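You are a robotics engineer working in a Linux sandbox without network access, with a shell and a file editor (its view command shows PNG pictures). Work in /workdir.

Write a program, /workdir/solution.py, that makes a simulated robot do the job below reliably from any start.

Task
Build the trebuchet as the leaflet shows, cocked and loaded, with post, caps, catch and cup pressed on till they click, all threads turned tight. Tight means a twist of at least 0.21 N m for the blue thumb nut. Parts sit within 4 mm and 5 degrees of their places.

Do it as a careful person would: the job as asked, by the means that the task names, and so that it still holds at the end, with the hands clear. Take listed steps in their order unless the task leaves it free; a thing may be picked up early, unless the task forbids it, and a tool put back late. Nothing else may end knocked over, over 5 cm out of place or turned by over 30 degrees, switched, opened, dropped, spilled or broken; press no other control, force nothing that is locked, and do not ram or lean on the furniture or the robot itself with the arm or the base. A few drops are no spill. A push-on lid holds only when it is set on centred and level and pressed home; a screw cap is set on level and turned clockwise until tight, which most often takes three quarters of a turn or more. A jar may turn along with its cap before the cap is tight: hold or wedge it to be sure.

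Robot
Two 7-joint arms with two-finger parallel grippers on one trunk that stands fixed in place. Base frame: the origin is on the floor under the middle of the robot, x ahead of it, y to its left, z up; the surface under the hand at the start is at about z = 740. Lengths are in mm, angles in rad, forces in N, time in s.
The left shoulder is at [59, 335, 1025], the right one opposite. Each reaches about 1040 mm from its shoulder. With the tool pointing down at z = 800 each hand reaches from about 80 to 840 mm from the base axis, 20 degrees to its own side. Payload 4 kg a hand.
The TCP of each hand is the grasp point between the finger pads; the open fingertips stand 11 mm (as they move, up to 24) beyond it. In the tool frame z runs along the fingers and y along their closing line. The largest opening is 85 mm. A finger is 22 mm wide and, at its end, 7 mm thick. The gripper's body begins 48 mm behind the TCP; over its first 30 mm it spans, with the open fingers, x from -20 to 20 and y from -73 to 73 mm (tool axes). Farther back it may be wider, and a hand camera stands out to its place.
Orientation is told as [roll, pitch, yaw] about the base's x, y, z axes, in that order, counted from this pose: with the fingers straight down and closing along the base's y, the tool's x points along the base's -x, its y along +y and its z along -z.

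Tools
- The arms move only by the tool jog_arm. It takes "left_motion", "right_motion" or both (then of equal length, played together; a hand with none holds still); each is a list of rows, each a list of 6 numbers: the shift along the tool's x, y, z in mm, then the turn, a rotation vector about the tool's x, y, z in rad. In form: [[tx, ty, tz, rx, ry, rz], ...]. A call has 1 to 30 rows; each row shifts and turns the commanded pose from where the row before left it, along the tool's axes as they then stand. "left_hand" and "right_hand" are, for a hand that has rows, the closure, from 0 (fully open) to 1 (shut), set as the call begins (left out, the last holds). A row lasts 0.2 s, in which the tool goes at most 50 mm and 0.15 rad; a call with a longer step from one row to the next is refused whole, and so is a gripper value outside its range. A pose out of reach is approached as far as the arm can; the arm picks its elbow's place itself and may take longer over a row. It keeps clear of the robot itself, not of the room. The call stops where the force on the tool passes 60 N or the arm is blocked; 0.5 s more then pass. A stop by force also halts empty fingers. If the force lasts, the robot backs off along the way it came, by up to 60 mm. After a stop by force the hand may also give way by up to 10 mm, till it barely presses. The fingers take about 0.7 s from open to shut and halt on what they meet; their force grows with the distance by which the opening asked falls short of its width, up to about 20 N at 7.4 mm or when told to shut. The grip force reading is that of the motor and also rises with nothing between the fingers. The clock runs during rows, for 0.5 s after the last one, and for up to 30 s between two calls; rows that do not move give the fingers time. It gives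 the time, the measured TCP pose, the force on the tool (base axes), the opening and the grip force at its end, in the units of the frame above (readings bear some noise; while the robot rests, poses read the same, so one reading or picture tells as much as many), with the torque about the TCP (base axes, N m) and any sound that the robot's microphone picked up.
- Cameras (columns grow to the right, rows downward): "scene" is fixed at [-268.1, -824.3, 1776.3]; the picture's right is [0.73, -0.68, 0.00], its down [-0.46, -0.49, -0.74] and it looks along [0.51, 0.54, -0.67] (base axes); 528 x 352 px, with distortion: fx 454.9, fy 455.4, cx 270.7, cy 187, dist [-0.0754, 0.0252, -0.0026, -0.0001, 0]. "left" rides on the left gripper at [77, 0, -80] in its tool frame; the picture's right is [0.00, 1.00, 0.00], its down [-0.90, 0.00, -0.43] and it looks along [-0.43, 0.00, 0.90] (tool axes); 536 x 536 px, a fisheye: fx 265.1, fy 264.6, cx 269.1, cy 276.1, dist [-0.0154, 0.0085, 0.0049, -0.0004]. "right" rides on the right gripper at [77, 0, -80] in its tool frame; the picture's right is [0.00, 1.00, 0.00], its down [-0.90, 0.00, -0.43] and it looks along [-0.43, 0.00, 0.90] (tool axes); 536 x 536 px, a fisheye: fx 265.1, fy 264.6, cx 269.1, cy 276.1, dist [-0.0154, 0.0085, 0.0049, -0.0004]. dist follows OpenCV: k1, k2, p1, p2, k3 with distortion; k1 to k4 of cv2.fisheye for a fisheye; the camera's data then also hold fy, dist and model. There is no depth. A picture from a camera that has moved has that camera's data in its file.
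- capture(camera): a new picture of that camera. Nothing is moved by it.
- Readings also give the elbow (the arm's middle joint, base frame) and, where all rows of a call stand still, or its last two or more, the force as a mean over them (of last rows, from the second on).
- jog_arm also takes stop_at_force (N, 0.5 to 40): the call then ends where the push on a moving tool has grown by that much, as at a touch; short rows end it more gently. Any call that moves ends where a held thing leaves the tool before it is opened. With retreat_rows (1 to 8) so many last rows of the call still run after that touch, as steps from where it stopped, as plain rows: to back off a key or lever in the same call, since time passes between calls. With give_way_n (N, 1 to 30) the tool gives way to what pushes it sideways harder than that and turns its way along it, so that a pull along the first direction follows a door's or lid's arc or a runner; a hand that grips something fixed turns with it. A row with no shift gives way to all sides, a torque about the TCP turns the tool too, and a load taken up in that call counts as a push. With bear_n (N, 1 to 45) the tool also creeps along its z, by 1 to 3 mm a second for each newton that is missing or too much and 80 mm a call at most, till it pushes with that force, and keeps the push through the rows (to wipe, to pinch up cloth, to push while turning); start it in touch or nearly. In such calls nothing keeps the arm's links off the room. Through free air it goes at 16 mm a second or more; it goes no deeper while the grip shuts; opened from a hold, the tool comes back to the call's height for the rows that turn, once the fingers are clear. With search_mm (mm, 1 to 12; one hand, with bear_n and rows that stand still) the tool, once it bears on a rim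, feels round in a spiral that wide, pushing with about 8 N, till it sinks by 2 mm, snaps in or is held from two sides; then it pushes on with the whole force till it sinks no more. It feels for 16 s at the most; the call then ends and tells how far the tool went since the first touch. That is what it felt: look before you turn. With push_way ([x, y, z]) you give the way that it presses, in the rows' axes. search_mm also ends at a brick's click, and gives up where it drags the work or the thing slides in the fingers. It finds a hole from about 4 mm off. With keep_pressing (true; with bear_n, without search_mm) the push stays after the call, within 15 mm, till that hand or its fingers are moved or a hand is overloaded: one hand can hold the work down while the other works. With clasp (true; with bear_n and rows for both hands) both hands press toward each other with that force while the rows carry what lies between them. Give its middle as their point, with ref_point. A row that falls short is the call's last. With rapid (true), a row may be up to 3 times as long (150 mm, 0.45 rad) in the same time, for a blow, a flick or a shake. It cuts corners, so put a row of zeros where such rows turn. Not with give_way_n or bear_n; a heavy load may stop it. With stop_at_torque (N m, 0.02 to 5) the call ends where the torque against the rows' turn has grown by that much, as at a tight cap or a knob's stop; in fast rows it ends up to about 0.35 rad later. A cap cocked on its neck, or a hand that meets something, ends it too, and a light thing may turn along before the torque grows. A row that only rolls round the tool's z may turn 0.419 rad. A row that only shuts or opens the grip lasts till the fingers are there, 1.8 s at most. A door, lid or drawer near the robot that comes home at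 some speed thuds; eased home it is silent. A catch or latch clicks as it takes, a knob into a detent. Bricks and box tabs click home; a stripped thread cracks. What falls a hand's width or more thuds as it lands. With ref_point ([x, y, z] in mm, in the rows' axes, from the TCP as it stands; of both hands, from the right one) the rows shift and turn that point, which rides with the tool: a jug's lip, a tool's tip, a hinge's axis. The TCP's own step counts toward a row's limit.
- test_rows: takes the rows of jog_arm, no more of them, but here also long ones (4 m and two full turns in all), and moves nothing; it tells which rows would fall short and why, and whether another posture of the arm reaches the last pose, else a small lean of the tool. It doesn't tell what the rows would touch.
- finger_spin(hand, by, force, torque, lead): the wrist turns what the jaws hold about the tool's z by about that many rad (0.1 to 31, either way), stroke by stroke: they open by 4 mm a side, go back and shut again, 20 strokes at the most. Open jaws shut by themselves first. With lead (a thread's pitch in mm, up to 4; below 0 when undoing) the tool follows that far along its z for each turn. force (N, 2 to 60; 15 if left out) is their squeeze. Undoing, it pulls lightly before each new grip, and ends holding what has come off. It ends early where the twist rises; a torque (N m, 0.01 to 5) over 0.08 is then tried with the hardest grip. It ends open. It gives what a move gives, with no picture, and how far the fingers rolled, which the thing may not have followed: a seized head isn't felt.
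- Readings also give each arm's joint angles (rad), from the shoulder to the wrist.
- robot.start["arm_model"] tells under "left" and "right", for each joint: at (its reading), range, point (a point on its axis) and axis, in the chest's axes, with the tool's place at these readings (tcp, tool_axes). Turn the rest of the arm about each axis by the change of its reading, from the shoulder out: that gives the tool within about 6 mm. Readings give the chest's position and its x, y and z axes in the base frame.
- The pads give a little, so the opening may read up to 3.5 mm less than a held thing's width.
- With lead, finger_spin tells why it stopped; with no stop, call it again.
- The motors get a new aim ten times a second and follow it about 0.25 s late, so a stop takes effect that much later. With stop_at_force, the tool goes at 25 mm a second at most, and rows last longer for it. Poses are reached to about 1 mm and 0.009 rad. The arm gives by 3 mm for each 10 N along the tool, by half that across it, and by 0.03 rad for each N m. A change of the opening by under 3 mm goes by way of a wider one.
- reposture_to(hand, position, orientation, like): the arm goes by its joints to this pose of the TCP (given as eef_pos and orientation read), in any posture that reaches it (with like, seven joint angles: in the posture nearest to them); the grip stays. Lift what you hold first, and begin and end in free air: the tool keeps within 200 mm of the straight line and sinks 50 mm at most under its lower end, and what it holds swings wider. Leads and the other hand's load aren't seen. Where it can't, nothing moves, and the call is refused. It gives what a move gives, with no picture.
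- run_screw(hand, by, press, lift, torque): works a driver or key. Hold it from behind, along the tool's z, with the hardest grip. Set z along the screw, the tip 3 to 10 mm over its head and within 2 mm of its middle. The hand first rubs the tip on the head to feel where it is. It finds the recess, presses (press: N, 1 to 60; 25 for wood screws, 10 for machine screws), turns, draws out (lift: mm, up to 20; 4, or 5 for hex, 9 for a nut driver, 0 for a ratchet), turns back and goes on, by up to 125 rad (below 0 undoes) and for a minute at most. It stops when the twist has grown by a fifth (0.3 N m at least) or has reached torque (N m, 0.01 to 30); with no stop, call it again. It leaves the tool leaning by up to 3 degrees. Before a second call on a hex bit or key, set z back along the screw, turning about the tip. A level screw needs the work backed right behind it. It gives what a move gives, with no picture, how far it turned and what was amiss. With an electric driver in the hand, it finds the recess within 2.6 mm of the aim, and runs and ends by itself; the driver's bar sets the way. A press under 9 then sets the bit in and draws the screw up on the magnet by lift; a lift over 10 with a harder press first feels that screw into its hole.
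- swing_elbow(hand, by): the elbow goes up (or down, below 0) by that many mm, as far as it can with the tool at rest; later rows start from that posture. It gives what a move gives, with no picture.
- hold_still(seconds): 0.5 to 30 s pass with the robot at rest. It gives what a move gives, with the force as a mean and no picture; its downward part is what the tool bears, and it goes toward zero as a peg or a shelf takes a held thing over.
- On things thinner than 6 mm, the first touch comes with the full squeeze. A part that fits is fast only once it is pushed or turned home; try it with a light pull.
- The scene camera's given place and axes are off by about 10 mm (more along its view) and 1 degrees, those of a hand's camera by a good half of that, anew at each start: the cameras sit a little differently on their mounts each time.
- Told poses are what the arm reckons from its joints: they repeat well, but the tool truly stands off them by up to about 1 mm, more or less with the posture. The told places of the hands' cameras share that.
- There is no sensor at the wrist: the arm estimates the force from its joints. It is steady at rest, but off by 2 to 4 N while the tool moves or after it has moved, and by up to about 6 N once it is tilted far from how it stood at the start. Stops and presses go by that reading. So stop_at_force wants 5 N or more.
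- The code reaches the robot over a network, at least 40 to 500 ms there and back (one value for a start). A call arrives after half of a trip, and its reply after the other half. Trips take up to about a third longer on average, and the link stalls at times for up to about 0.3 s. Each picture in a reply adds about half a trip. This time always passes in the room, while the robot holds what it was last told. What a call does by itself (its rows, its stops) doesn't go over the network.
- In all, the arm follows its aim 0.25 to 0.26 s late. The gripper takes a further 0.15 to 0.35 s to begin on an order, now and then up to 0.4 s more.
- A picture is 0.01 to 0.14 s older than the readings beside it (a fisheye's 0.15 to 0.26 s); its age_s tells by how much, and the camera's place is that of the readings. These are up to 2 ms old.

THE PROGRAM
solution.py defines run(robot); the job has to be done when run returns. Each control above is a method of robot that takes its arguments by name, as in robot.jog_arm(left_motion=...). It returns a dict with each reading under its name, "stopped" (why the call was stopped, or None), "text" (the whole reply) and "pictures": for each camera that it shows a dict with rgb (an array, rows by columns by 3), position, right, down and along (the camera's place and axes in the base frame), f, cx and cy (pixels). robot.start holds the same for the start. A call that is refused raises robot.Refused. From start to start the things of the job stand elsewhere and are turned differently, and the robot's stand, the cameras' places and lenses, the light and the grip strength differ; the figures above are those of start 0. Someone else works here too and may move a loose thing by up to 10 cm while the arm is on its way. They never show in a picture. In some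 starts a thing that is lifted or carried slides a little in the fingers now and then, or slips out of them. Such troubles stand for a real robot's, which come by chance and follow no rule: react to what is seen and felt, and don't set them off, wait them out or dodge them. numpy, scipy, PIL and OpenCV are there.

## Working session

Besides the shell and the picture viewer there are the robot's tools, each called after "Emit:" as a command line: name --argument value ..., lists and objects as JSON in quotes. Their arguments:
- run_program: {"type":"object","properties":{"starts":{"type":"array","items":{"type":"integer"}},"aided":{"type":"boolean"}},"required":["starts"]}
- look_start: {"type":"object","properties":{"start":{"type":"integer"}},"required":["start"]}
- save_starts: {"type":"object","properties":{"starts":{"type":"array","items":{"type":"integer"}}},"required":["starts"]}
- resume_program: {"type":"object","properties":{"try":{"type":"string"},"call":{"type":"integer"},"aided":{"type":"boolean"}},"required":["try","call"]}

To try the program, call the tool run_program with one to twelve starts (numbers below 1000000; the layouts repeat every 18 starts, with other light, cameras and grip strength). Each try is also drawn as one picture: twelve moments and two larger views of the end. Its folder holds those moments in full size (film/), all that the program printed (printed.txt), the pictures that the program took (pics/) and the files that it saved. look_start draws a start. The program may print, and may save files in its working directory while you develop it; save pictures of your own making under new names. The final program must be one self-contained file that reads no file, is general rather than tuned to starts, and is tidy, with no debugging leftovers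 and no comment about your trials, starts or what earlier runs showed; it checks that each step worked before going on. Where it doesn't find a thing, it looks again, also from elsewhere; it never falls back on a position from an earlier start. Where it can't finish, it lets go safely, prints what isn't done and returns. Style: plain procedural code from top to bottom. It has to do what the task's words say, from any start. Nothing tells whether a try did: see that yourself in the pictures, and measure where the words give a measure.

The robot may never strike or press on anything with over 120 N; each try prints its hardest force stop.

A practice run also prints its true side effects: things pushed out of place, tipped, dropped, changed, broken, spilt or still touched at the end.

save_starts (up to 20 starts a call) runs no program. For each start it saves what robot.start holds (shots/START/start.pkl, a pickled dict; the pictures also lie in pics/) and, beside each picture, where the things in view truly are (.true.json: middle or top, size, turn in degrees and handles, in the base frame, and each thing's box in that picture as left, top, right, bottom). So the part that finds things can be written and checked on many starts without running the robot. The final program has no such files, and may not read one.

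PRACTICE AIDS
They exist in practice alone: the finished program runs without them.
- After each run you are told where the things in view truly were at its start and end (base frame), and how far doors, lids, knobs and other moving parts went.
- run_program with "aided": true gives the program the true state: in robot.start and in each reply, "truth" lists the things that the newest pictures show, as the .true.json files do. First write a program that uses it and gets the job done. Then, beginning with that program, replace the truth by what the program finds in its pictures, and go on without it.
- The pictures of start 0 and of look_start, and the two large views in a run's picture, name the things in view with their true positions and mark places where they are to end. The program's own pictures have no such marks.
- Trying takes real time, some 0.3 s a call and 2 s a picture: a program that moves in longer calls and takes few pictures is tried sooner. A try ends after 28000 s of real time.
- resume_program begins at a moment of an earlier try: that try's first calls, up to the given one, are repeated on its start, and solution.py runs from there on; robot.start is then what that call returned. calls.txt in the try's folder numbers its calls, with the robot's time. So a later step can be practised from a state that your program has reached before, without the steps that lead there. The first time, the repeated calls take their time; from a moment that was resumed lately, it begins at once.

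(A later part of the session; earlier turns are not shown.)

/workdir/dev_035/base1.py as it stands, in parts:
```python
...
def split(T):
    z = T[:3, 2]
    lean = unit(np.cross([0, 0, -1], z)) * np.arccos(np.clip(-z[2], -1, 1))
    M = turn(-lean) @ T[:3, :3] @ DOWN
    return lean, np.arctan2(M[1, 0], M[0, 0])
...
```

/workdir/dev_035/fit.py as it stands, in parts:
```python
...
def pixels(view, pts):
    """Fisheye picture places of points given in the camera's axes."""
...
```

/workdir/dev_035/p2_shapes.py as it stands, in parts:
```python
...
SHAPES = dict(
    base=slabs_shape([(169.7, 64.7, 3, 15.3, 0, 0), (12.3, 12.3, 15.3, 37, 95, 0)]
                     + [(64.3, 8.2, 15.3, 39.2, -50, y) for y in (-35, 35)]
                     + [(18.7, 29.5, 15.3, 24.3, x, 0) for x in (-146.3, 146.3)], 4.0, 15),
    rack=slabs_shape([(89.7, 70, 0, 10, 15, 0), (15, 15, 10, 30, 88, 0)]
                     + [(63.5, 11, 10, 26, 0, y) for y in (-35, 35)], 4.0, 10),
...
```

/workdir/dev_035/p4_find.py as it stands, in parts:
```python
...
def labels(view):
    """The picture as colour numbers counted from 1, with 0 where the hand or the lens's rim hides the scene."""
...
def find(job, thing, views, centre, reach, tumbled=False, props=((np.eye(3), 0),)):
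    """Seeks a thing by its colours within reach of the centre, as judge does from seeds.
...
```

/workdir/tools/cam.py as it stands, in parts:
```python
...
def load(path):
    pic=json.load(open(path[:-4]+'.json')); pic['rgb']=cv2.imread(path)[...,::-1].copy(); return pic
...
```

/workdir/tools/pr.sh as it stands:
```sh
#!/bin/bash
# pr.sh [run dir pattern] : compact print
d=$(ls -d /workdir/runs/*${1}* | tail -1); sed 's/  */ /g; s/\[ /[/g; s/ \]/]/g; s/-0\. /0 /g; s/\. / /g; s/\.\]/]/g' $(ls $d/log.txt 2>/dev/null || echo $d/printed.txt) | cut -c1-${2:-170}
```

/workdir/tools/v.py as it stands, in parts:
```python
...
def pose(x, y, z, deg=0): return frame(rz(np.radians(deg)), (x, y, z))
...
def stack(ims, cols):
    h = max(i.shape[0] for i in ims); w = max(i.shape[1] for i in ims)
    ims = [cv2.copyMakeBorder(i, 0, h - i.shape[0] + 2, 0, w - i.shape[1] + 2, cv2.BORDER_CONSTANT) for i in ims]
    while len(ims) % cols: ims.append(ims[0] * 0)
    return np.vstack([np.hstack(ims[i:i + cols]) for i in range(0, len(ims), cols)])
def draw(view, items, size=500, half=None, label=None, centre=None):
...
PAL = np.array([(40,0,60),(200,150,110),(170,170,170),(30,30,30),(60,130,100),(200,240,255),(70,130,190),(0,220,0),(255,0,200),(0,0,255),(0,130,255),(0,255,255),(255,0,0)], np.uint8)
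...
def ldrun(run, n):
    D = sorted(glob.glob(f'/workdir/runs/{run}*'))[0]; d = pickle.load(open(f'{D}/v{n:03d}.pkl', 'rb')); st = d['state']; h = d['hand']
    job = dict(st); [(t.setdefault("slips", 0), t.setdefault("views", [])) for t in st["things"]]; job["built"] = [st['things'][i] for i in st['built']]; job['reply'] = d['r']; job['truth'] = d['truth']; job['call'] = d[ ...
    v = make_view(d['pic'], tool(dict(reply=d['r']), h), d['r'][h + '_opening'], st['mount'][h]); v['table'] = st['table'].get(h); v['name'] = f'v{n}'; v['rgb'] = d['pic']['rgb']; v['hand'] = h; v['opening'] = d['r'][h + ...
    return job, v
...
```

```bash
cd /workdir; sed -n 128,156p runs/035_start103/log.txt | cut -c1-200; sed -n 360,372p runs/035_start103/calls.txt | cut -c1-260; cat tools/v.py; python3 - <<'E'
import pickle
for n in (73,74,75,76,78,79):
    d=pickle.load(open(f'/workdir/runs/035_start103/v{n:03d}.pkl','rb'))
    print(n,d['r']['clock'],[(t['centre'],t['tilt']) for t in d['truth'] if 'disc' in t['name']], d['r']['right_eef_pos'], d['r']['right_opening'])
E
```

```text
[643s c290 v60]   judge cap 1 1 q0.87 [794.3 278.4 740. ] y-171 t0.0 err[-0.7 -0.6  0.4]
[648s c292 v60]   down free [-0.   0.7 -0.3] r0.1 F [0.3 0.3 1.5]
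[655s c297 v61]   taken 14.9 [-0.1  0.  -0.1]
[663s c300 v62]   inhand s0.72 [0.  0.3 0.2] [0.3 0.3 0.6] err[-0.8  0.  -0.3]
[668s c302 v62]    > jog_arm {'stop_at_force': 6} heard: snap
[668s c302 v62]   down free [ 0.4 -0.1 -0. ] r0.4 F [-1.7  1.1  4.8]
[674s c307 v63]   judge cap 1 1 q0.78 [532.4  67.  905. ] y87 t0.0 err[-0.6 -0.1 -0.6]
[674s c307 v63] IS_SEATED True
[674s c307 v63] TAKE disc left cost2.4 w39.5 tips[0.  0.  1.8] [ 403.4 -202.6  764.5] y180 t0.0 
[682s c310 v64]   judge disc 1 1 q0.71 [ 402.9 -202.4  740. ] y0 t0.0 err[-0.1  0.6  0.5]
[688s c312 v64]   down free [-0.6  0.5 -0.5] r0.3 F [-0.9  0.   2.2]
[695s c317 v65]   taken 40.0 [0.8 0.  0.3]
[707s c321 v66]   inhand s0.68 [-0.1 -0.4 -0.3] [-0.5 -0.2  0. ] err[ 0.2 -0.   0.8]
[715s c323 v66]   down TOUCH [0.2 1.1 0.6] r0.3 F [-1.9  0.1  2.7]
[720s c328 v67]   judge disc 1 1 q0.86 [569.5 132.3 912.7] y-122 t0.0 err[-0.5  0.3  0.2]
[720s c328 v67] IS_SEATED True
[720s c328 v67] TAKE disc left cost2.4 w39.5 tips[0.  0.  1.8] [448.4 -73.7 764.6] y180 t0.0 
[733s c332 v68]   judge disc 1 1 q0.64 [448.5 -73.6 740. ] y-0 t0.0 err[-0.5  0.4  0.5]
[738s c334 v68]   down free [-0.5  1.  -1.1] r0.3 F [-0.8  0.9  2.4]
[746s c339 v69]   taken 38.3 [ 0.4  0.  -0.8]
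[753s c340 v69]    > jog_arm {} heard: thud | stopped in row 30 (left hand): the held thing left the tool; the commanded pose is now the measured one
[753s c340 v69] PUT False
[759s c345 v70]   judge disc 1 1 q0.49 [571.1 129.4 921.7] y-122 t0.2 err[ 1.1 -2.6  9.2]
[766s c348 v71]   judge disc 2 1 q0.43 [570.8 131.7 921.7] y-122 t0.1 err[ 0.8 -0.4  9.2]
[766s c348 v71]   judge disc 2 13 q0.48 [570.7 131.5 923. ] y-122 t7.8 err[ 0.8 -1.1 10.4]
[766s c348 v71] IS_SEATED True
[766s c348 v71] TAKE disc right cost3.5 w39.5 tips[-6.1  0.   4.8] [ 478.5 -392.8  766.8] y45 t15.0 
[779s c352 v72]   judge disc 1 1 q0.76 [ 477.9 -393.6  740. ] y-135 t0.0 err[-0.1 -0.6  0.5]
[784s c354 v72]   down free [-0.9 -0.3 -0.4] r0.3 F [0.4 1.  1.9]
360 799.5 s jog_arm
361 800.6 s jog_arm
362 801.9 s hold_still
363 802.2 s capture
364 804.0 s jog_arm
365 808.1 s jog_arm
366 809.5 s jog_arm
367 811.0 s jog_arm
368 812.6 s jog_arm
369 814.0 s hold_still
370 814.4 s capture
371 820.3 s jog_arm
372 821.6 s hold_still
import sys, pickle, time, glob, os
for _p in sorted(glob.glob('/workdir/dev/p[1-9]_*.py')): exec(compile(open(_p).read(), _p, 'exec'))
np.set_printoptions(precision=2, suppress=True, linewidth=170)
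def ld(path, mount=None):
    d = pickle.load(open(path, 'rb')); h = d['hand']
    v = make_view(d['pic'], tool(dict(reply=d['r']), h), d['r'][h + '_opening'], MOUNT if mount is None else mount[h]); v['name'] = os.path.basename(path)[:-4]; v['rgb'] = d['pic']['rgb']; v['hand'] = h; v['opening'] = d['r'][h + '_opening']; return v
def survey_set(s):
    D = glob.glob(f'/workdir/runs/006_start{s}')[0]
    return [ld(f'{D}/{h}{n}.pkl') for h in 'lr' for n in 's01234'], pickle.load(open(D + '/truth.pkl', 'rb'))
def pose(x, y, z, deg=0): return frame(rz(np.radians(deg)), (x, y, z))
def yawof(T): return np.degrees(np.arctan2(T[1, 0], T[0, 0]))
def stack(ims, cols):
    h = max(i.shape[0] for i in ims); w = max(i.shape[1] for i in ims)
    ims = [cv2.copyMakeBorder(i, 0, h - i.shape[0] + 2, 0, w - i.shape[1] + 2, cv2.BORDER_CONSTANT) for i in ims]
    while len(ims) % cols: ims.append(ims[0] * 0)
    return np.vstack([np.hstack(ims[i:i + cols]) for i in range(0, len(ims), cols)])
def draw(view, items, size=500, half=None, label=None, centre=None):
    U, W = [np.zeros((0, 2))], [np.zeros(0)]
    for form, T, oth in items:
        pts, slope, off, w = measure(view, form, T, list(oth) + (view['fingers'] if len(form['solids']) > 1 or form['radius'] > 3 else []), 1.5); U.append(pixels(view, pts)); W.append((np.abs(off) < 0.75) * w)
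    U = np.vstack(U); W = np.concatenate(W)
    c = np.array(centre) if centre is not None else (np.round((U.min(0) + U.max(0)) / 2).astype(int) if len(U) and half != 268 else np.array([268, 268]))
    h = half or (int((U.max(0) - U.min(0)).max() / 2 + 12) if len(U) else 268); s = size / 2 / h
    im = cv2.copyMakeBorder(view['soft'][..., ::-1], 400, 400, 400, 400, cv2.BORDER_CONSTANT)[400 + c[1] - h:400 + c[1] + h, 400 + c[0] - h:400 + c[0] + h]
    im = cv2.resize((255 * (im.clip(0, 255) / 255.) ** 0.75).astype(np.uint8), (size, size), interpolation=cv2.INTER_CUBIC)
    for u, w in zip(U, W):
        q = (u - c + h + 0.5) * s - 0.5; cv2.circle(im, (int(q[0] * 8), int(q[1] * 8)), 6, (0, 255, 0) if w > 0.4 else (0, 0, 255), -1, cv2.LINE_AA, 3)
    im = im[::-1, ::-1].copy(); cv2.putText(im, label or view.get('name', ''), (5, 18), 0, 0.55, (0, 255, 255), 2); return im
KIND = {'ballast block': ('block', 15), 'tower frame': ('tower', 80), 'cross tie': ('tie', 4.5), 'throwing arm': ('arm', 26.5), 'counterweight disc': ('disc', 4.5), 'contest ball': ('ball', 26), 'bearing cap': ('cap', 7.4), 'catch post': ('post', 77.3), 'arm catch': ('catch', 14.3), 'blue thumb nut': ('nut', 7), 'throwing cup': ('cup', 14), 'trebuchet base': ('base', 19.4)}
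def true_things(truth):
    out = []
    for t in truth:
        k, hh = KIND[t['name']]; z = t['centre'][2] - hh
        out.append((k, pose(*t['centre'][:2], 740 if abs(z - 740) < 2 else z, t['yaw'])))
    return out
PAL = np.array([(40,0,60),(200,150,110),(170,170,170),(30,30,30),(60,130,100),(200,240,255),(70,130,190),(0,220,0),(255,0,200),(0,0,255),(0,130,255),(0,255,255),(255,0,0)], np.uint8)
def cal_set(s):
    V, truth = survey_set(s); cal = pickle.load(open('/workdir/dev/cal6.pkl', 'rb'))
    for h in ('left', 'right'):
        W = [v for v in V if v['hand'] == h]
        for v in W: v['cam'] = v['tool'] @ cal[s][0][h]
        t = table_colour(W)
        for v in W: v['table'] = t
    return V, truth, cal[s][1]
def survey2(s):
    D = sorted(glob.glob(f'/workdir/runs/02[4-9]_start{s}'))[0]
    return [ld(f'{D}/{h}{n}.pkl') for h in 'lr' for n in 's0123456'], pickle.load(open(D + '/truth.pkl', 'rb'))
def showm(m): return np.r_[m[:3, 3] - MOUNT[:3, 3], np.degrees(rotvec(m[:3, :3] @ MOUNT[:3, :3].T))]
def calset(s):
    V, truth = survey2(s); B = [T for k, T in true_things(truth) if k == 'base'][0]
    for h in ('left', 'right'):
        W = [v for v in V if v['hand'] == h]; m, base, q = calibrate(W, B); t = table_colour(W)
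        for v in W: v['table'] = t
    return V, truth, base
def dimfit(sets, make, p0, steps, sigma=(3, 3, 0.01, 1e-4, 1e-4, 0.05), rounds=3):
    """sets: list of [views, T, blockers]; coordinate descent on summed edge support"""
    p = dict(p0)
    def score(p):
        form = make(**p); tot = n = 0
        for views, T, bl in sets:
            for v in views:
                _, _, off, w = measure(v, form, T, bl + v['fingers'], 2.0); tot += (w * np.exp(-(off / 0.6) ** 2)).sum(); n += len(w)
        return tot / n
    for r in range(rounds):
        for S in sets: S[1], q = fit(S[0], make(**p), S[1], sigma, S[2])
        for k in steps:
            c = [(score(dict(p, **{k: p[k] + d * steps[k] / (1 + r)})), d) for d in (-3, -2, -1, 0, 1, 2, 3)]
            p[k] += max(c)[1] * steps[k] / (1 + r)
        print(round(max(c)[0], 3), {k: round(x, 1) for k, x in p.items()})
    return p
def anyset(s):
    if glob.glob(f'/workdir/runs/024_start{s}'): return calset(s)
    return cal_set(s)
def ldrun(run, n):
    D = sorted(glob.glob(f'/workdir/runs/{run}*'))[0]; d = pickle.load(open(f'{D}/v{n:03d}.pkl', 'rb')); st = d['state']; h = d['hand']
    job = dict(st); [(t.setdefault("slips", 0), t.setdefault("views", [])) for t in st["things"]]; job["built"] = [st['things'][i] for i in st['built']]; job['reply'] = d['r']; job['truth'] = d['truth']; job['call'] = d['call']
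    v = make_view(d['pic'], tool(dict(reply=d['r']), h), d['r'][h + '_opening'], st['mount'][h]); v['table'] = st['table'].get(h); v['name'] = f'v{n}'; v['rgb'] = d['pic']['rgb']; v['hand'] = h; v['opening'] = d['r'][h + '_opening']
    return job, v
def terr(job, kind, T):
    c = apply(T, SHAPES[kind]['middle']); tr = [t for t in job['truth'] if KIND.get(t['name'], ('',))[0] == kind]
    return c - min(tr, key=lambda t: length(t['centre'] - c))['centre'] if tr else None
def held(job, v):
    c = [t for t in job['things'] if 'grip' in t and not any(t is b for b in job['built'])]
    return c[0] if len(c) == 1 else min(c, key=lambda t: abs(len(t['kind'])))
73 785.9 [([570.0, 132.0, 917.0], 0), ([478.0, -393.0, 744.0], 0), ([570.0, 75.0, 759.0], 0)] [477.3, -393.7, 766.9] 52.1
74 801.9 [([570.0, 132.0, 917.0], 0), ([570.0, 132.0, 985.0], 0), ([570.0, 75.0, 759.0], 0)] [569.9, 131.1, 1007.1] 39.2
75 814.0 [([570.0, 132.0, 917.0], 0), ([570.0, 131.0, 926.0], 0), ([570.0, 75.0, 759.0], 0)] [560.8, 118.1, 1013.1] 47.5
76 821.6 [([570.0, 132.0, 917.0], 0), ([570.0, 131.0, 926.0], 0), ([570.0, 75.0, 759.0], 0)] [559.2, -273.0, 825.3] 41.6
78 841.8 [([570.0, 132.0, 917.0], 0), ([570.0, 131.0, 926.0], 0), ([570.0, 75.0, 759.0], 0)] [571.0, 132.0, 1007.9] 29.2
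79 852.6 [([570.0, 132.0, 917.0], 0), ([570.0, 131.0, 926.0], 0), ([570.0, 75.0, 759.0], 0)] [559.3, 121.0, 1031.0] 37.3
```

```bash
cd /workdir; python3 - <<'E'
import glob,re
n=0;takes=0
for f in sorted(glob.glob('runs/03[0-5]_start*/log.txt')):
    L=open(f).read().split('\n'); kind=None; dropped=False
    for i,l in enumerate(L):
        m=re.search(r'TAKE (\w+)',l)
        if m: kind=m.group(1); dropped=False; tk=l
        if ' taken ' in l: takes+=1; t0=int(l[1:l.index('s')]); c0=int(l.split()[1][1:])
        if 'DROP ' in l: dropped=True
        if 'left the tool' in l and not dropped:
            print(f[5:17],kind,'dt',int(l[1:l.index('s')])-t0,'dc',int(l.split()[1][1:])-c0,re.search(r'row \d+',l).group(0),'thud' in l, tk[tk.index('cost'):][:75]); n+=1
print(n,takes)
E
```

```text
030_start52/ catch dt 3 dc 1 row 10 False cost2.0 w5.6 tips[ 0.  -1.  18.1] [437.9 397.1 781.7] y-120 t15.0 
030_start52/ cap dt 2 dc 1 row 11 False cost4.2 w14.5 tips[-5.8  0.   5.8] [794.7 268.1 769.5] y-156 t15.0 
031_start60/ nut dt 4 dc 1 row 14 False cost19.2 w29.5 tips[5.9 0.  8.7] [598.7 -49.9 782.8] y-180 t30.0 
031_start64/ tie dt 4 dc 1 row 15 True cost6.0 w14.0 tips[6.  0.  3.3] [478.   95.2 767.7] y-63 t4.5 
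031_start64/ tie dt 5 dc 1 row 21 False cost10.0 w14.0 tips[-30.    0.    4.6] [478.8 107.8 769.1] y-85 t10.8 RELAY
031_start70/ block dt -1128 dc -479 row 8 False cost2.0 w50 tips[ 0.   0.  13.7] [ 526.7 -349.5  774.9] y15 t0.0 
031_start70/ tie dt 4 dc 1 row 16 True cost4.2 w14.0 tips[0.  0.  3.3] [442.3  38.6 766.8] y140 t2.1 
031_start70/ cup dt 6 dc 1 row 30 True cost0.0 w48.6 tips[0. 0. 6.] [ 636.8 -465.8  767.4] y-90 t0.0 
032_start62/ disc dt 17 dc 6 row 14 False cost1.5 w39.5 tips[0.  0.  3.2] [419.   69.3 766. ] y175 t0.0 
032_start62/ disc dt 126 dc 61 row 1 False cost3.6 w39.5 tips[0.4 0.  5.9] [ 407.5 -354.7  767.9] y-60 t15.0 
032_start73/ arm dt 2 dc 1 row 9 False cost1.4 w16.2 tips[-17.9   0.   -3.1] [698.4  14.7 773.1] y-88 t15.0 
032_start73/ catch dt 4 dc 1 row 13 False cost2.1 w5.6 tips[ 0.   1.  18.1] [533.6 426.9 781.7] y-82 t15.0 
032_start73/ catch dt 41 dc 20 row 8 False cost10.0 w37.5 tips[-2.1  0.   9.5] [459.9 167.9 769.6] y45 t45.0 RELAY [46
032_start73/ disc dt 1 dc 1 row 3 False cost2.0 w39.5 tips[0.  0.  3.2] [ 447.6 -270.3  766. ] y150 t0.0 
032_start73/ disc dt 3 dc 1 row 12 False cost2.0 w39.5 tips[0.  0.  3.2] [ 721.5 -349.9  766. ] y150 t0.0 
032_start79/ block dt 3 dc 1 row 12 False cost1.9 w50 tips[ 0.   0.  13.7] [ 493.  -391.8  774.9] y-15 t0.0 
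032_start79/ post dt 4 dc 1 row 13 False cost0.3 w16 tips[  0.    3.6 113.5] [490.8 221.4 877.1] y47 t15.0 
032_start87/ cup dt 1 dc 1 row 2 False cost0.0 w48.6 tips[0. 0. 6.] [ 478.6 -129.6  767.4] y-74 t0.0 
033_start94/ tie dt 3 dc 1 row 10 False cost4.5 w14.0 tips[0.  0.  1.9] [416.8 300.5 766.4] y-113 t0.0 
033_start94/ cap dt 2 dc 1 row 10 False cost4.3 w14.5 tips[-6.   0.   6.1] [394.1 -60.6 770.6] y169 t0.0 
033_start95/ disc dt 3 dc 1 row 12 False cost3.5 w39.5 tips[-6.1  0.   4.8] [ 787.2 -505.9  766.8] y15 t15.0 
033_start95/ cup dt 3 dc 1 row 10 False cost0.2 w48.6 tips[0. 0. 6.] [ 564.  -294.8  767.4] y-75 t0.0 
035_start100 tie dt 2 dc 1 row 7 False cost4.5 w14.0 tips[0.  0.  1.9] [496.7 171.7 766.4] y-64 t0.0 
035_start101 block dt 3 dc 1 row 13 False cost1.8 w50 tips[-0.   0.  17.7] [345.7 -18.  773.2] y1 t0.0 
035_start101 cap dt 4 dc 1 row 17 True cost3.4 w34.5 tips[0.  0.  1.9] [348.   20.  765.9] y-90 t0.0 
035_start101 disc dt 4 dc 1 row 13 False cost2.6 w39.5 tips[0.  0.  1.8] [ 541.7 -230.9  764.6] y-60 t0.0 
035_start101 disc dt 4 dc 1 row 12 False cost2.6 w39.5 tips[0.  0.  1.8] [ 538.9 -411.8  764.5] y-105 t0.0 
035_start101 disc dt 4 dc 1 row 17 True cost2.7 w39.5 tips[0.  0.  1.8] [ 541.4 -229.8  764.6] y-60 t0.0 
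035_start103 disc dt 7 dc 1 row 30 True cost2.4 w39.5 tips[0.  0.  1.8] [448.4 -73.7 764.6] y180 t0.0 
035_start106 post dt 2 dc 1 row 10 False cost0.3 w16 tips[  0.    3.6 113.5] [684.9 136.8 877.1] y-97 t15.0 
035_start107 post dt 4 dc 1 row 19 True cost1.3 w16 tips[  0.   -2.2 111.9] [704.3 143.6 875.6] y-60 t15.0 
035_start107 post dt 2 dc 1 row 10 False cost8.4 w16 tips[-6.4  0.  97.9] [732.4  -9.6 794.9] y-126 t37.5 
035_start107 post dt 2 dc 1 row 9 False cost4.5 w31 tips[ -0.4   0.  134.9] [444.  101.7 765.7] y90 t45.0 
33 1028
```

```bash
cd /workdir; tools/pr.sh 035_start111 190 | sed -n 26,90p
```

```text
[60s c34 v10] judge disc 10 4 q0.84 [611.9 -253.6 740] y0 t0.0 
[60s c34 v10] judge disc 10 4 q0.83 [475.6 -61.3 740] y-0 t0.0 
[60s c34 v10] judge disc 10 4 q0.82 [787.7 -286 740] y0 t0.0 
[60s c34 v10] judge ring 10 4 q0.43 [430.4 -357.6 740] y0 t0.0 
[102s c40 v12] cal right 7 0.82 [4.5 -0.2 -7.1] [0.4 -0.2 -0.1] [594.9 6.8 740] y-87 t0.0
[122s c47 v14] cal left 7 0.81 [6.1 5.3 -10.4] [0.1 0.7 -0.1] [595.1 7.4 740] y-87 t0.0
[122s c47 v14] TAKE block right cost2.5 w50 tips[0 0 15] [762.9 -170.6 775.1] y36 t15.0 
[136s c51 v15] judge block 1 1 q0.73 [767.1 -166.9 769.7] y37 t0.0 err[-0.9 -0.9 -0.2]
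[140s c53 v15] down free [-0.9 0.4 -0.3] r0.3 F [-1.3 0.3 0.2]
[147s c58 v16] taken 50.0 [-1 0 -0.3]
[152s c61 v17] inhand s0.87 [-0.5 0.1 0.1] [-0.1 0.4 0.3] err[0.4 -1.1 -0.2]
[156s c63 v17] down TOUCH [0.5 -0.3 5.9] r0.1 F [-0.9 -0.3 -2.9]
[158s c64 v17] press 8 {} [-0.5 0.2 -6.1] F [-1.4 -2.8 1.7]
[163s c69 v18] judge block 1 1 q0.54 [603.5 -139 784.9] y94 t0.1 err[-0.5 -0.9 0]
[163s c69 v18] IS_SEATED True
[218s c101 v28] judge block 10 10 q0.30 [393.4 -13.1 740] y179 t0.0 
[218s c101 v28] judge block 10 10 q0.30 [393.4 -13.1 740] y179 t0.0 
[218s c101 v28] judge block 10 10 q0.41 [393.2 -13.8 741.1] y180 t5.8 
[218s c101 v28] TAKE block left cost1.8 w30 tips[0 0 17.7] [396.7 -13 776.7] y-90 t5.8 
[236s c105 v29] judge block 1 1 q0.51 [392.4 -11 770.8] y179 t0.6 err[-211.5 126.9 -14.1]
[241s c107 v29] down free [-0.5 0 -1] r0.4 F [1.9 1.4 2.1]
[244s c110 v30] BACK_OFF False
[244s c110 v30] NOT TAKEN 42.4 
[244s c110 v30] TAKE block left cost1.8 w50 tips[0 0 17.7] [392.3 -11 774.2] y179 t0.6 
[249s c113 v31] judge block 1 1 q0.09 [395.5 -10 770.8] y180 t0.6 err[-208.4 127.9 -14.1]
[273s c125 v34] judge block 3 10 q0.21 [393 -27.3 740] y180 t0.0 err[-211 110.7 -15.1]
[273s c125 v34] judge block 3 10 q0.21 [373.2 -45.1 751.1] y174 t15.6 err[-228.3 89.9 -4.6]
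[273s c125 v34] judge block 3 10 q0.17 [383.5 6.5 744.3] y90 t17.2 err[-220.5 140.1 -11.5]
[273s c125 v34] judge block 3 10 q0.11 [407.6 3.4 768.6] y-90 t71.3 err[-210.5 141.5 3.4]
[332s c157 v44] judge block 13 10 q0.28 [394.4 538.9 740] y178 t0.0 
[332s c157 v44] judge block 13 10 q0.34 [434.5 -356.6 764.7] y26 t90.0 
[332s c157 v44] judge block 13 10 q0.34 [393.8 544.8 740.9] y179 t6.1 
[332s c157 v44] SEEK None
[332s c157 v44] NOT TAKEN 85.1 
[332s c157 v44] TAKE block right cost7.5 w30 tips[0 -5.7 20.7] [436.2 -360 775.8] y116 t45.0 RELAY [456 -148 769.7] y-0 t0.0
[350s c160 v45] judge block 1 1 q0.22 [439.3 -363.1 764.7] y11 t90.0 err[5.2 -15.7 9.7]
[362s c164 v45] > reposture_to {'hand': 'right', 'position': [330, -450, 1060], 'orientation': [0, 0, -0.7], 'like': [-0.4, 0.1, 0, 1.8, 0, 1.3, 2.8]} 
[377s c173 v48] judge block 3 10 q0.26 [393 -313 740] y180 t0.0 err[-44 49 -0.1]
[377s c173 v48] judge block 3 10 q0.21 [375.8 -234.4 762.4] y90 t85.3 err[-46.4 127.8 8.6]
[377s c173 v48] judge block 3 10 q0.28 [426.2 -375 769.4] y118 t90.0 err[2.3 -6 14.4]
[377s c173 v48] judge block 3 10 q0.32 [432.9 -375.1 772.7] y119 t77.7 err[8.2 -5.5 14.5]
[438s c206 v58] judge block 13 10 q0.29 [393.8 362.9 740] y0 t0.0 
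[438s c206 v58] judge block 13 10 q0.39 [433.5 -357.7 764.7] y29 t90.0 
[438s c206 v58] judge block 13 10 q0.37 [393.1 4.8 741.4] y180 t6.4 
[438s c206 v58] SEEK None
[438s c206 v58] NOT TAKEN 84.7 
[464s c217 v61] judge block 3 10 q0.42 [433.6 -357.4 764.7] y28 t90.0 err[3.6 -8.5 9.7]
[464s c217 v61] judge block 3 10 q0.28 [380.2 -235.6 768.4] y90 t84.6 err[-42 126.3 12]
[464s c217 v61] judge block 3 10 q0.25 [429.1 -376.8 763.6] y118 t72.8 err[4.7 -8.1 13]
[464s c217 v61] judge block 3 10 q0.25 [433.6 -375.8 777.9] y119 t75.3 err[8.8 -6.2 19.1]
[464s c217 v61] SEEK None
[464s c217 v61] TAKE block right cost7.5 w30 tips[0 -5.7 20.7] [450.3 -365.3 775.8] y28 t45.0 RELAY [456 -148 769.7] y-0 t0.0
[478s c220 v62] judge block 1 1 q0.26 [452.6 -366.2 764.7] y-77 t90.0 err[1.1 -7.5 9.7]
[501s c231 v65] judge block 3 10 q0.38 [433.6 -357.6 764.7] y29 t90.0 err[3.7 -8.7 9.7]
[501s c231 v65] judge block 3 10 q0.28 [380.3 -246.8 767.4] y90 t84.8 err[-41.9 115.1 11]
[501s c231 v65] judge block 3 10 q0.41 [429.4 -353.7 758.9] y32 t49.9 err[-1.5 -1.3 13.5]
[501s c231 v65] judge block 3 10 q0.48 [433.8 -357.3 765.8] y28 t89.1 err[3.7 -8.4 11]
[501s c231 v65] SEEK None
[501s c231 v65] NOT TAKEN 85.1 
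[501s c231 v65] TAKE block right cost8.8 w30 tips[0 -5.7 20.7] [449.9 -365.3 777.6] y27 t42.7 RELAY [456 -148 769.7] y-0 t0.0
[516s c234 v66] judge block 1 1 q0.30 [455.5 -362.7 766.6] y-56 t87.7 err[6.1 -9 11]
[521s c236 v66] down TOUCH [11.4 7.1 14.4] r0.2 F [0.6 -1.4 -1.3]
[522s c237 v66] BACK_OFF False
[522s c237 v66] NOT TAKEN 41.6 
[522s c237 v66] TAKE block right cost8.9 w30 tips[0 -5.7 20.7] [434.4 -378.3 776.6] y-145 t47.4 RELAY [456 -148 769.7] y-0 t0.0
```

```bash
cd /workdir; tools/pr.sh 035_start111 190 | sed -n 1,27p | grep -E "block|cal|ring|leaflet"; cat > tmp/a.py <<'E'
exec(open('/workdir/tools/v.py').read())
ims=[]
for n in (1,4,46,47):
    job,v=ldrun('035_start111',n); job2,_=ldrun('035_start111',15); v['table']=job2['table'][v['hand']]; v['cam']=v['tool']@job2['mount'][v['hand']]
    T=pose(437,-362,740,-151)
    im=draw(v,[(SHAPES['block'],T,[])],400,half=60); ims.append(im)
    c=np.round(pixels(v,T[:3,3]+(0,0,15))).astype(int); lab=PAL[labels(v)]
    lab=cv2.copyMakeBorder(lab,100,100,100,100,0)[c[1]+40:c[1]+160,c[0]+40:c[0]+160]; ims.append(cv2.resize(lab,(400,400),interpolation=0)[::-1,::-1].copy())
cv2.imwrite('/workdir/tmp/a.png',stack(ims,4))
E
python3 tmp/a.py
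```

```text
[60s c34 v10] cal left 5 0.79 [5 4.9 -11.1] [0.1 0.9 -0.2] [595.2 7.6 740] y-86 t0.0
[60s c34 v10] cal right 5 0.8 [2.7 -0.8 -7.6] [0.3 0.1 -0.2] [594.4 6.8 740] y-87 t0.0
[60s c34 v10] judge leaflet 10 4 q0.82 [825.4 -32 739.9] y2 t0.0 
[60s c34 v10] judge block 10 10 q0.74 [767.3 -167.4 740] y36 t0.0 
[60s c34 v10] judge block 10 10 q0.19 [444.8 -368.1 740] y159 t0.0 
[60s c34 v10] judge block 10 10 q0.25 [783.1 -269.5 764.7] y13 t90.0 
[60s c34 v10] judge block 10 10 q0.29 [772 -278 771.5] y57 t88.2 
```

View /workdir/tmp/a.png

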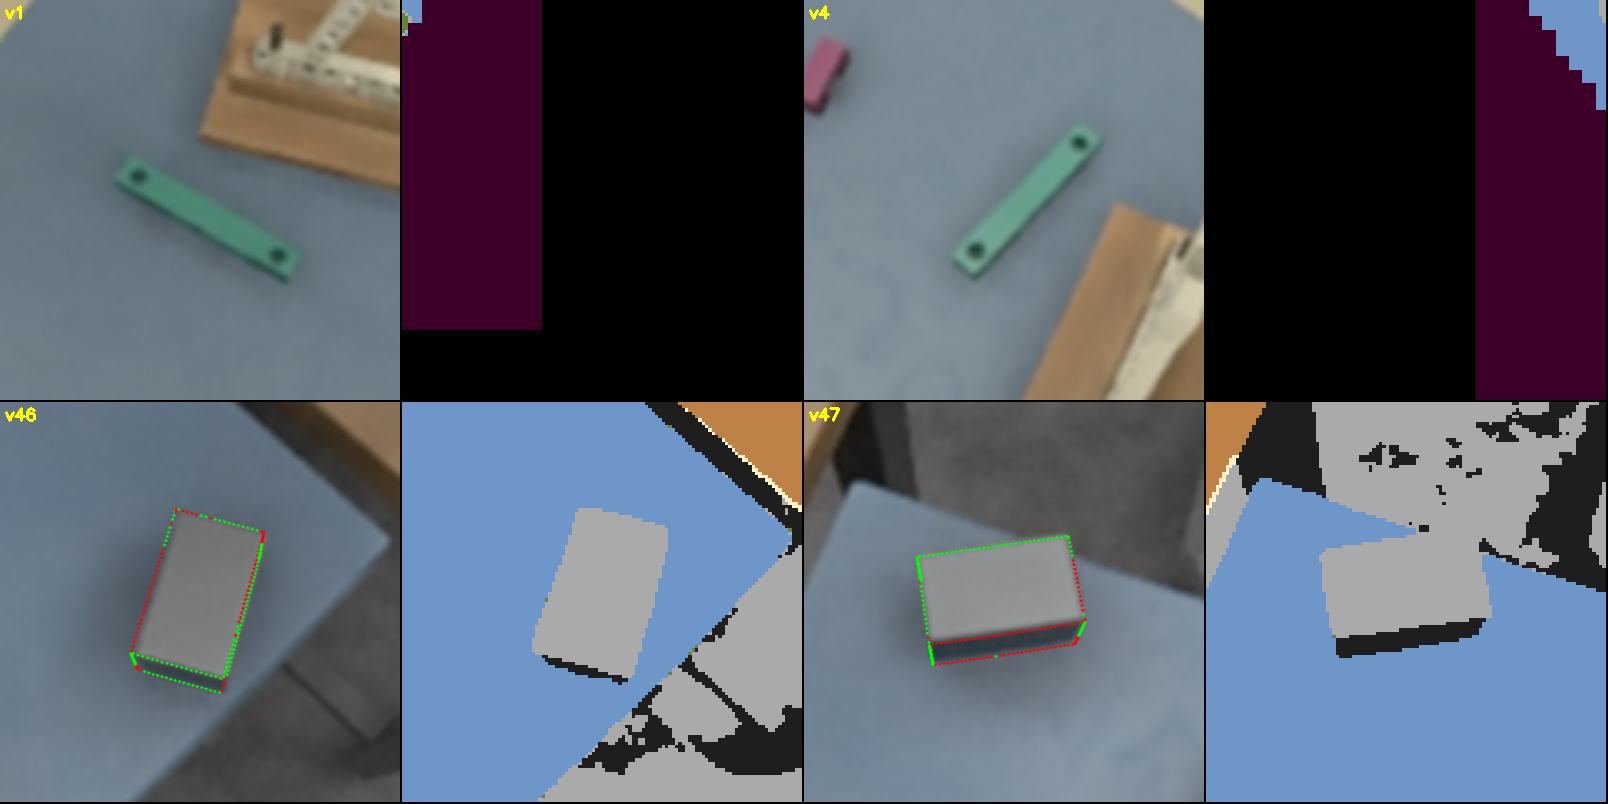

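```bash
cd /workdir; tools/pr.sh 035_start104 170 | awk '/TAKE tower/{c++} c>=1' | tail -42
```

```text
[199s c88 v22] TAKE tower left cost0.4 w27.8 tips[0 0 125] [575.6 360.4 900] y8 t0.1 
[212s c90 v22] > reposture_to {'hand': 'right', 'position': [330, -450, 1060], 'orientation': [0, 0, -0.7], 'like': [-0.4, 0.1, 0, 1.8, 0, 1.3, 2.8]} 
[219s c93 v23] judge tower 1 1 q0.72 [574.6 360.6 750.3] y-82 t0.3 err[-1.9 -0.4 0.3]
[224s c95 v23] down free [0.1 -0.3 -0.3] r0.3 F [-1.5 0.1 -0.3]
[230s c100 v24] taken 28.1 [0.3 0 -0.5]
[233s c101 v24] DROP 0.45 [596.7 272.9 949.9]
[236s c103 v24] PUT False
[259s c117 v27] judge tower 3 10 q0.17 [606.3 234.1 740] y96 t0.0 err[-21.7 6.1 -8] tilt21
[259s c117 v27] judge tower 3 10 q0.15 [606.5 234.1 738.6] y96 t0.4 err[-21.8 6.6 -9.4] tilt21
[259s c117 v27] judge tower 3 10 q0.25 [602.3 222.7 741.2] y-87 t17.2 err[-2.1 -4.1 -10.4] tilt21
[259s c117 v27] judge tower 3 10 q0.30 [603.6 224.4 750.9] y-88 t16.8 err[-1.2 -4.6 -0.5] tilt21
[330s c148 v37] judge tower 13 14 q0.01 [573.6 361.2 750.8] y-82 t8.1 
[330s c148 v37] judge tower 13 10 q0.21 [607 227.4 740] y96 t0.0 
[330s c148 v37] judge tower 13 10 q0.21 [789.2 -582.2 744.1] y-105 t90.0 
[330s c148 v37] judge tower 13 10 q0.22 [607.8 227.3 740.9] y96 t0.6 
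[330s c148 v37] SEEK None
[330s c148 v37] TAKE tower left cost0.4 w27.8 tips[0 0 125] [644.6 369.8 900.1] y8 t0.2 
[363s c152 v38] judge tower 1 1 q0.71 [644 370 750.6] y-82 t0.4 err[-1.4 0.1 0.6]
[369s c154 v38] down free [0.3 0.3 0.8] r0.3 F [-0.9 0 0.3]
[375s c159 v39] taken 28.1 [0.3 0 -0.8]
[381s c162 v40] inhand s0.76 [-0.3 -0.1 0.4] [0.1 0.3 -0.4] err[-1.2 0.6 0.6] tilt1
[386s c164 v40] down TOUCH [0.1 -0.6 21.7] r0.3 F [-0.6 -1.6 0]
[388s c165 v40] press 8 {} [-0.2 0.8 -7.9] F [-0.2 -1.8 0.6]
[391s c168 v41] inhand s0.74 [-0.2 -0.1 0.3] [0.1 0.2 -0.3] err[-2 0.4 0.1]
[397s c170 v41] down free [-0.1 -0.7 -0.1] r0.2 F [-1.3 0.1 4.8]
[402s c175 v42] judge tower 1 1 q0.73 [648.4 61 755.2] y-89 t0.3 err[-1.2 -0.2 0.2]
[402s c175 v42] IS_SEATED True
[402s c175 v42] DROPTEST tower dropped ok 203
[453s c206 v52] judge tower 10 14 q0.02 [639.8 368.7 750.3] y-83 t10.6 
[453s c206 v52] judge tower 10 10 q0.26 [706.1 -546.7 740] y-1 t0.0 
[453s c206 v52] judge tower 10 10 q0.26 [706.1 -546.7 740] y-1 t0.0 
[453s c206 v52] judge tower 10 10 q0.27 [708.4 -546.3 740.7] y0 t1.1 
[453s c206 v52] DROPTEST tower dropped FAILED 51
[485s c207 v52] real built 3
```

```bash
cd /workdir; tools/pr.sh 035_start109 170 | awk '/TAKE tower/{c++} c>=1' | head -70
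```

```text
[254s c118 v27] TAKE tower left cost0.1 w27.8 tips[0 0 125] [572.9 297.4 900] y0 t0.3 
[258s c121 v28] judge tower 1 1 q0.70 [573.3 297.9 750.1] y-90 t0.2 err[-0.5 -0.2 0.1]
[262s c123 v28] down free [-0.3 -0.9 -1] r0.2 F [1.1 -0.9 -0.4]
[268s c128 v29] taken 27.9 [0.2 0 0.4]
[272s c129 v29] DROP 0.82 [588.9 46 963]
[274s c131 v29] PUT False
[279s c136 v30] judge tower 1 1 q0.29 [592.2 0.7 755.2] y-91 t0.5 err[-0.3 6 -10.8] tilt13
[286s c139 v31] judge tower 2 1 q0.32 [591.7 1.1 755.2] y-90 t0.2 err[-0.6 6.1 -10.8] tilt13
[286s c139 v31] judge tower 2 13 q0.40 [591.9 0.5 766.1] y-90 t7.9 err[-0.3 -5.5 -0.6] tilt13
[286s c139 v31] IS_SEATED False
[308s c150 v34] judge tower 3 10 q0.11 [572.3 -2.6 755.3] y120 t0.0 err[-19.7 2.4 -10.7] tilt13
[308s c150 v34] judge tower 3 10 q0.15 [582.8 6.2 752.3] y85 t2.9 err[-13.3 11.8 -13.8] tilt13
[308s c150 v34] judge tower 3 10 q0.14 [580.2 5.9 777.3] y84 t0.0 err[-11.8 10.9 11.3] tilt13
[308s c150 v34] judge tower 3 10 q0.16 [583.1 5 775.1] y92 t1.9 err[-11.5 10.6 9] tilt13
[379s c182 v44] judge tower 13 14 q0.03 [571.5 297 748.6] y-90 t10.3 
[379s c182 v44] judge tower 13 10 q0.11 [454.6 -632.8 740] y82 t0.0 
[379s c182 v44] judge tower 13 10 q0.13 [733.3 -699.3 744.1] y155 t90.0 
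[379s c182 v44] judge tower 13 10 q0.17 [730.9 -700.6 758.8] y169 t86.6 
[379s c182 v44] SEEK None
[379s c182 v44] TAKE tower left cost0.1 w27.8 tips[0 0 125] [642.4 297.5 900.1] y-0 t0.5 
[409s c186 v45] judge tower 1 1 q0.70 [643.7 297.4 750.4] y-90 t0.3 err[0.1 -0.5 0.4]
[413s c188 v45] down free [0 -0.1 -0.1] r0.2 F [0.8 -1.8 -0.6]
[419s c193 v46] taken 27.9 [0.4 0 -0.4]
[425s c196 v47] inhand s0.69 [-0.5 0 0.1] [0.2 1.2 0.4] err[-1 -0.6 -0.6] tilt2
[428s c198 v47] down TOUCH [1.5 -0.2 43.5] r0.8 F [3.2 -1.2 1.4]
[429s c199 v47] press 8 {} [-1.5 -0.1 -0.2] F [3.4 -1.6 7.1]
[431s c202 v48] inhand s0.69 [-1.1 0 0.2] [0.1 3.9 0.3] err[-1 -0.1 -0.1] tilt3
[435s c204 v48] down TOUCH [0.9 0.4 43.5] r0.3 F [3.1 -1.9 -0.4]
[436s c205 v48] press 8 {} [0 0.2 -0.4] F [1.7 -0.6 7.5]
[453s c206 v48] > jog_arm {'bear_n': 8, 'search_mm': 3} the left tool went since the first touch: [0.1, 0.2, -0.2]
[453s c206 v48] press 8 {'search_mm': 3} [0.2 0.2 -0.2] F [1.8 -6.5 8.3]
[455s c209 v49] inhand s0.68 [-1.7 0 0.3] [0.1 7.7 0.5] err[-0.8 -0.1 -0.4] tilt3
[459s c211 v49] down TOUCH [3.6 3.1 43.9] r0.6 F [1.6 0 1.8]
[461s c212 v49] press 8 {} [-0.6 -0.1 -0.2] F [2.2 1.6 6.4]
[478s c213 v49] > jog_arm {'bear_n': 8, 'search_mm': 3} the left tool went since the first touch: [-2.2, -0.4, -0.4]
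[478s c213 v49] press 8 {'search_mm': 3} [-2.1 -0.5 -0.3] F [1.9 -2.1 9.2]
[480s c216 v50] inhand s0.61 [-2.1 0 0.7] [-0.1 9.9 -0] err[-1.5 0.1 -0.7] tilt2
[485s c218 v50] down TOUCH [2.5 3.9 43.8] r0.9 F [1.5 -1.3 1.1]
[486s c219 v50] press 8 {} [0.4 0.1 -0.4] F [1.3 0 7.6]
[503s c220 v50] > jog_arm {'bear_n': 8, 'search_mm': 3} the left tool went since the first touch: [2.5, -0.1, -0.4]
[503s c220 v50] press 8 {'search_mm': 3} [2.8 -0.1 -0.4] F [0.8 -2.5 7.6]
[504s c221 v50] PUT False
[509s c224 v51] inhand s0.51 [-1 -0.1 3] [0.1 4.5 0.5] err[-7.4 -0.2 -3.4] tilt10
[515s c226 v51] down free [0.2 -0.5 -3.2] r0.3 F [-0.4 0.1 4.8]
[530s c237 v53] TRUTH trebuchet base [558 -49 763] -90.0 3
[536s c240 v54] judge base 3 10 q0.38 [556 -49.7 740] y-90 t0.0 err[-1 0.3 2.1]
[536s c240 v54] SEEK_BASE None
[536s c240 v54] TAKE tower left cost0.1 w27.8 tips[0 0 125] [644 297.7 898.9] y0 t0.3 
[550s c243 v55] judge tower 1 1 q0.50 [652.1 297.4 749.9] y-84 t3.9 err[-3.4 -1 -0.3] tilt6
[550s c243 v55] NOT TAKEN 39.7 
[550s c243 v55] TAKE tower left cost0.1 w27.8 tips[0 0 125] [641.9 296.6 898.5] y6 t3.9 
[554s c246 v56] judge tower 1 1 q0.48 [652.6 297.5 749.7] y-84 t4.2 err[-3.3 -0.7 -0.5] tilt6
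[558s c248 v56] down free [-0.5 0.2 0.3] r0.4 F [0.6 -0.4 -0.3]
[564s c253 v57] taken 28.3 [-0.6 0 -0.7]
[574s c257 v58] inhand s0.71 [0.2 -0.2 -0.3] [-0.6 -2.5 1.5] err[-0.2 -0.1 0.1] tilt3
[579s c259 v58] down TOUCH [0.3 -0.7 23.7] r0.2 F [3.1 -1.3 1.7]
[580s c260 v58] press 8 {} [-0.5 -0.1 -0.2] F [1.6 -1.4 6.7]
[583s c263 v59] inhand s0.61 [0.2 -0.2 -0.8] [-0.3 -4.8 1.3] err[-0.8 -0.1 0.6] tilt3
[587s c265 v59] down TOUCH [0.1 -0.9 23.8] r0.2 F [3 -0.4 1.7]
[588s c266 v59] press 8 {} [-0.4 0 -0.1] F [1.7 -0.5 8]
[605s c267 v59] > jog_arm {'bear_n': 8, 'search_mm': 3} the left tool went since the first touch: [0.4, -2.9, -0.1]
[605s c267 v59] press 8 {'search_mm': 3} [0.3 -2.7 0.1] F [1.7 0.1 7.2]
[608s c270 v60] inhand s0.42 [0.1 -0.2 1.7] [-0.5 -0.6 1.5] err[-10 0.4 -2.1] tilt4
[613s c272 v60] down free [0.7 -0.8 -3.4] r0.4 F [0.8 0.3 2.2]
[618s c277 v61] judge tower 1 1 q0.25 [591 -3.3 755.2] y89 t0.1 err[-4 -3.2 2.2] tilt14
[625s c280 v62] judge tower 2 1 q0.19 [590.8 0.3 755.2] y87 t0.2 err[-4.2 0.6 2.2] tilt14
[625s c280 v62] judge tower 2 13 q0.29 [592.4 3.3 752] y95 t6.5 err[-11.3 0.9 -1.5] tilt14
[625s c280 v62] IS_SEATED False
[645s c291 v65] judge tower 3 10 q0.27 [612.9 -3.7 755.3] y96 t0.0 err[17.9 -3.7 2.3] tilt14
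[645s c291 v65] judge tower 3 10 q0.24 [611.2 8 756.5] y97 t0.3 err[16.3 7.7 3.5] tilt14
```

```bash
cd /workdir; python3 - <<'E'
import glob,re,collections,numpy as np
Q=collections.defaultdict(list)
for f in sorted(glob.glob('runs/03[0-5]_start*/log.txt')):
    L=open(f).read().split('\n')
    for i,l in enumerate(L):
        if 'IS_SEATED' in l:
            m=re.search(r'judge (\w+) (\d+) (\d+) q([\d.]+)',L[i-1])
            if not m: continue
            if m.group(2)=='1' and m.group(3)=='1': Q[m.group(1)].append(float(m.group(4)))
            else:
                m2=re.search(r'judge (\w+) (\d+) (\d+) q([\d.]+)',L[i-2]); m3=re.search(r'q([\d.]+)',L[i-3]+L[i-4]+L[i-5])
                print(f[5:17],l.split()[2],m.group(1),m3 and m3.group(1),m2 and m2.group(4),m.group(4),l.split()[-1],'|',L[i-2][L[i-2].find('err'):] if 'err' in L[i-2] else '')
for k,v in Q.items(): print(k,len(v),np.round(np.percentile(v,[0,2,10,50,90]),2))
E
```

```text
030_start37/ v68] disc 0.73 0.73 0.87 True | err[0.3 0.5 0.2]
030_start50/ v20] block 0.60 0.62 0.61 True | err[-0.2 -0.3  0.1]
030_start50/ v25] block 0.58 0.65 0.72 True | err[-0.6  0.1  0.1]
030_start52/ v43] post 0.56 0.67 0.68 True | err[-0.3 -0.1  0.5]
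030_start52/ v101] cap 0.18 0.27 0.37 True | err[ -6.2  -2.4 -10.6] tilt179
030_start52/ v103] cap 0.00 0.00 0.00 False | err[-68.5  -0.8  -0.6]
031_start57/ v101] nut 0.00 0.00 0.02 False | 
031_start59/ v46] tie 0.00 0.00 0.00 False | err[ 21.8 -18.9  21.6] tilt46
031_start62/ v64] tower 0.57 0.63 0.64 True | err[-0.3 -0.7  0.2]
031_start63/ v18] block 0.00 0.01 0.04 False | err[88.7  2.1 15. ]
031_start63/ v126] nut 0.00 0.00 0.00 False | 
031_start64/ v18] block 0.03 0.03 0.08 False | err[26.7 56.3 15.1]
031_start64/ v122] ball 0.00 0.00 0.00 False | err[-18.1  53.9 188. ] tilt34
031_start70/ v109] cup 0.00 0.00 0.00 False | 
032_start62/ v70] disc 0.70 0.66 0.71 True | err[ 0.7 -0.2  0.2]
032_start79/ v75] post 0.61 0.38 0.38 True | err[-0.2 -0.   0.4]
032_start79/ v77] post 0.29 0.32 0.33 False | err[-0.4  0.5  0.5]
032_start79/ v83] post 0.44 0.34 0.35 False | err[-0.5  0.   0.5]
032_start79/ v92] post 0.28 0.05 0.30 False | err[ 0.3 27.2  0.5]
032_start79/ v127] post 0.00 0.00 0.13 False | err[-1.7 25.4  0.5]
032_start79/ v144] post 0.31 0.06 0.23 False | err[-1.2 24.7  0.4]
032_start79/ v153] post 0.00 0.00 0.13 False | err[-1.8 32.   0.5]
032_start79/ v165] post 0.35 0.13 0.14 False | err[ 15.2 -63.8  36.5] tilt110
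033_start88/ v85] cup 0.00 0.00 0.00 False | 
033_start94/ v166] ball 0.00 0.00 0.00 False | err[ -5.3  56.9 188. ] tilt6
033_start95/ v59] post 0.10 0.07 0.11 False | err[-84.1   2.5  51.4] tilt80
033_start95/ v115] nut 0.23 0.12 0.24 False | 
033_start96/ v76] arm 0.48 0.38 0.60 False | err[-1.7 -0.9 -4.5] tilt4
033_start96/ v82] arm 0.50 0.40 0.61 False | err[ 1.3  2.3 -4.5] tilt4
033_start96/ v88] arm 0.54 0.38 0.70 False | err[-1.2  2.  -5.5] tilt4
033_start98/ v50] tie 0.84 0.85 0.87 True | err[-0.  -0.9  0.7]
035_start101 v95] cap 0.02 0.01 0.02 False | err[-67.9  -1.1  -0.6]
035_start102 v113] nut 0.00 0.00 0.00 False | 
035_start103 v71] disc 0.49 0.43 0.48 True | err[ 0.8 -0.4  9.2]
035_start105 v40] tie 0.51 0.28 0.62 False | err[  4.8   0.5 -14.4]
035_start105 v46] tie 0.69 0.70 0.78 True | err[-0.8 -0.4  0.5]
035_start107 v106] disc 0.55 0.38 0.35 True | err[ 0.1 -0.2  9.2]
035_start108 v22] block 0.17 0.01 0.03 False | err[ 4.5 33.2 -6.9] tilt14
035_start109 v31] tower 0.29 0.32 0.40 False | err[ -0.6   6.1 -10.8] tilt13
035_start109 v62] tower 0.25 0.19 0.29 False | err[-4.2  0.6  2.2] tilt14
035_start109 v71] tower 0.38 0.22 0.23 False | err[-9.4  0.3  0.2] tilt6
035_start111 v143] nut 0.00 0.00 0.00 False | 
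035_start111 v208] ball 0.00 0.00 0.00 False | err[-21.4  48.3 188. ] tilt28
block 116 [0.49 0.52 0.58 0.66 0.81]
tower 110 [0.54 0.59 0.62 0.69 0.74]
tie 102 [0.69 0.7  0.74 0.81 0.86]
post 48 [0.36 0.38 0.41 0.5  0.79]
arm 48 [0.51 0.52 0.55 0.66 0.81]
catch 47 [0.43 0.51 0.55 0.73 0.85]
cap 92 [0.58 0.65 0.71 0.79 0.86]
disc 131 [0.41 0.49 0.55 0.71 0.86]
nut 80 [0.54 0.57 0.6  0.66 0.83]
cup 44 [0.84 0.87 0.93 0.96 0.98]
ball 44 [0.73 0.76 0.79 0.87 0.95]
```

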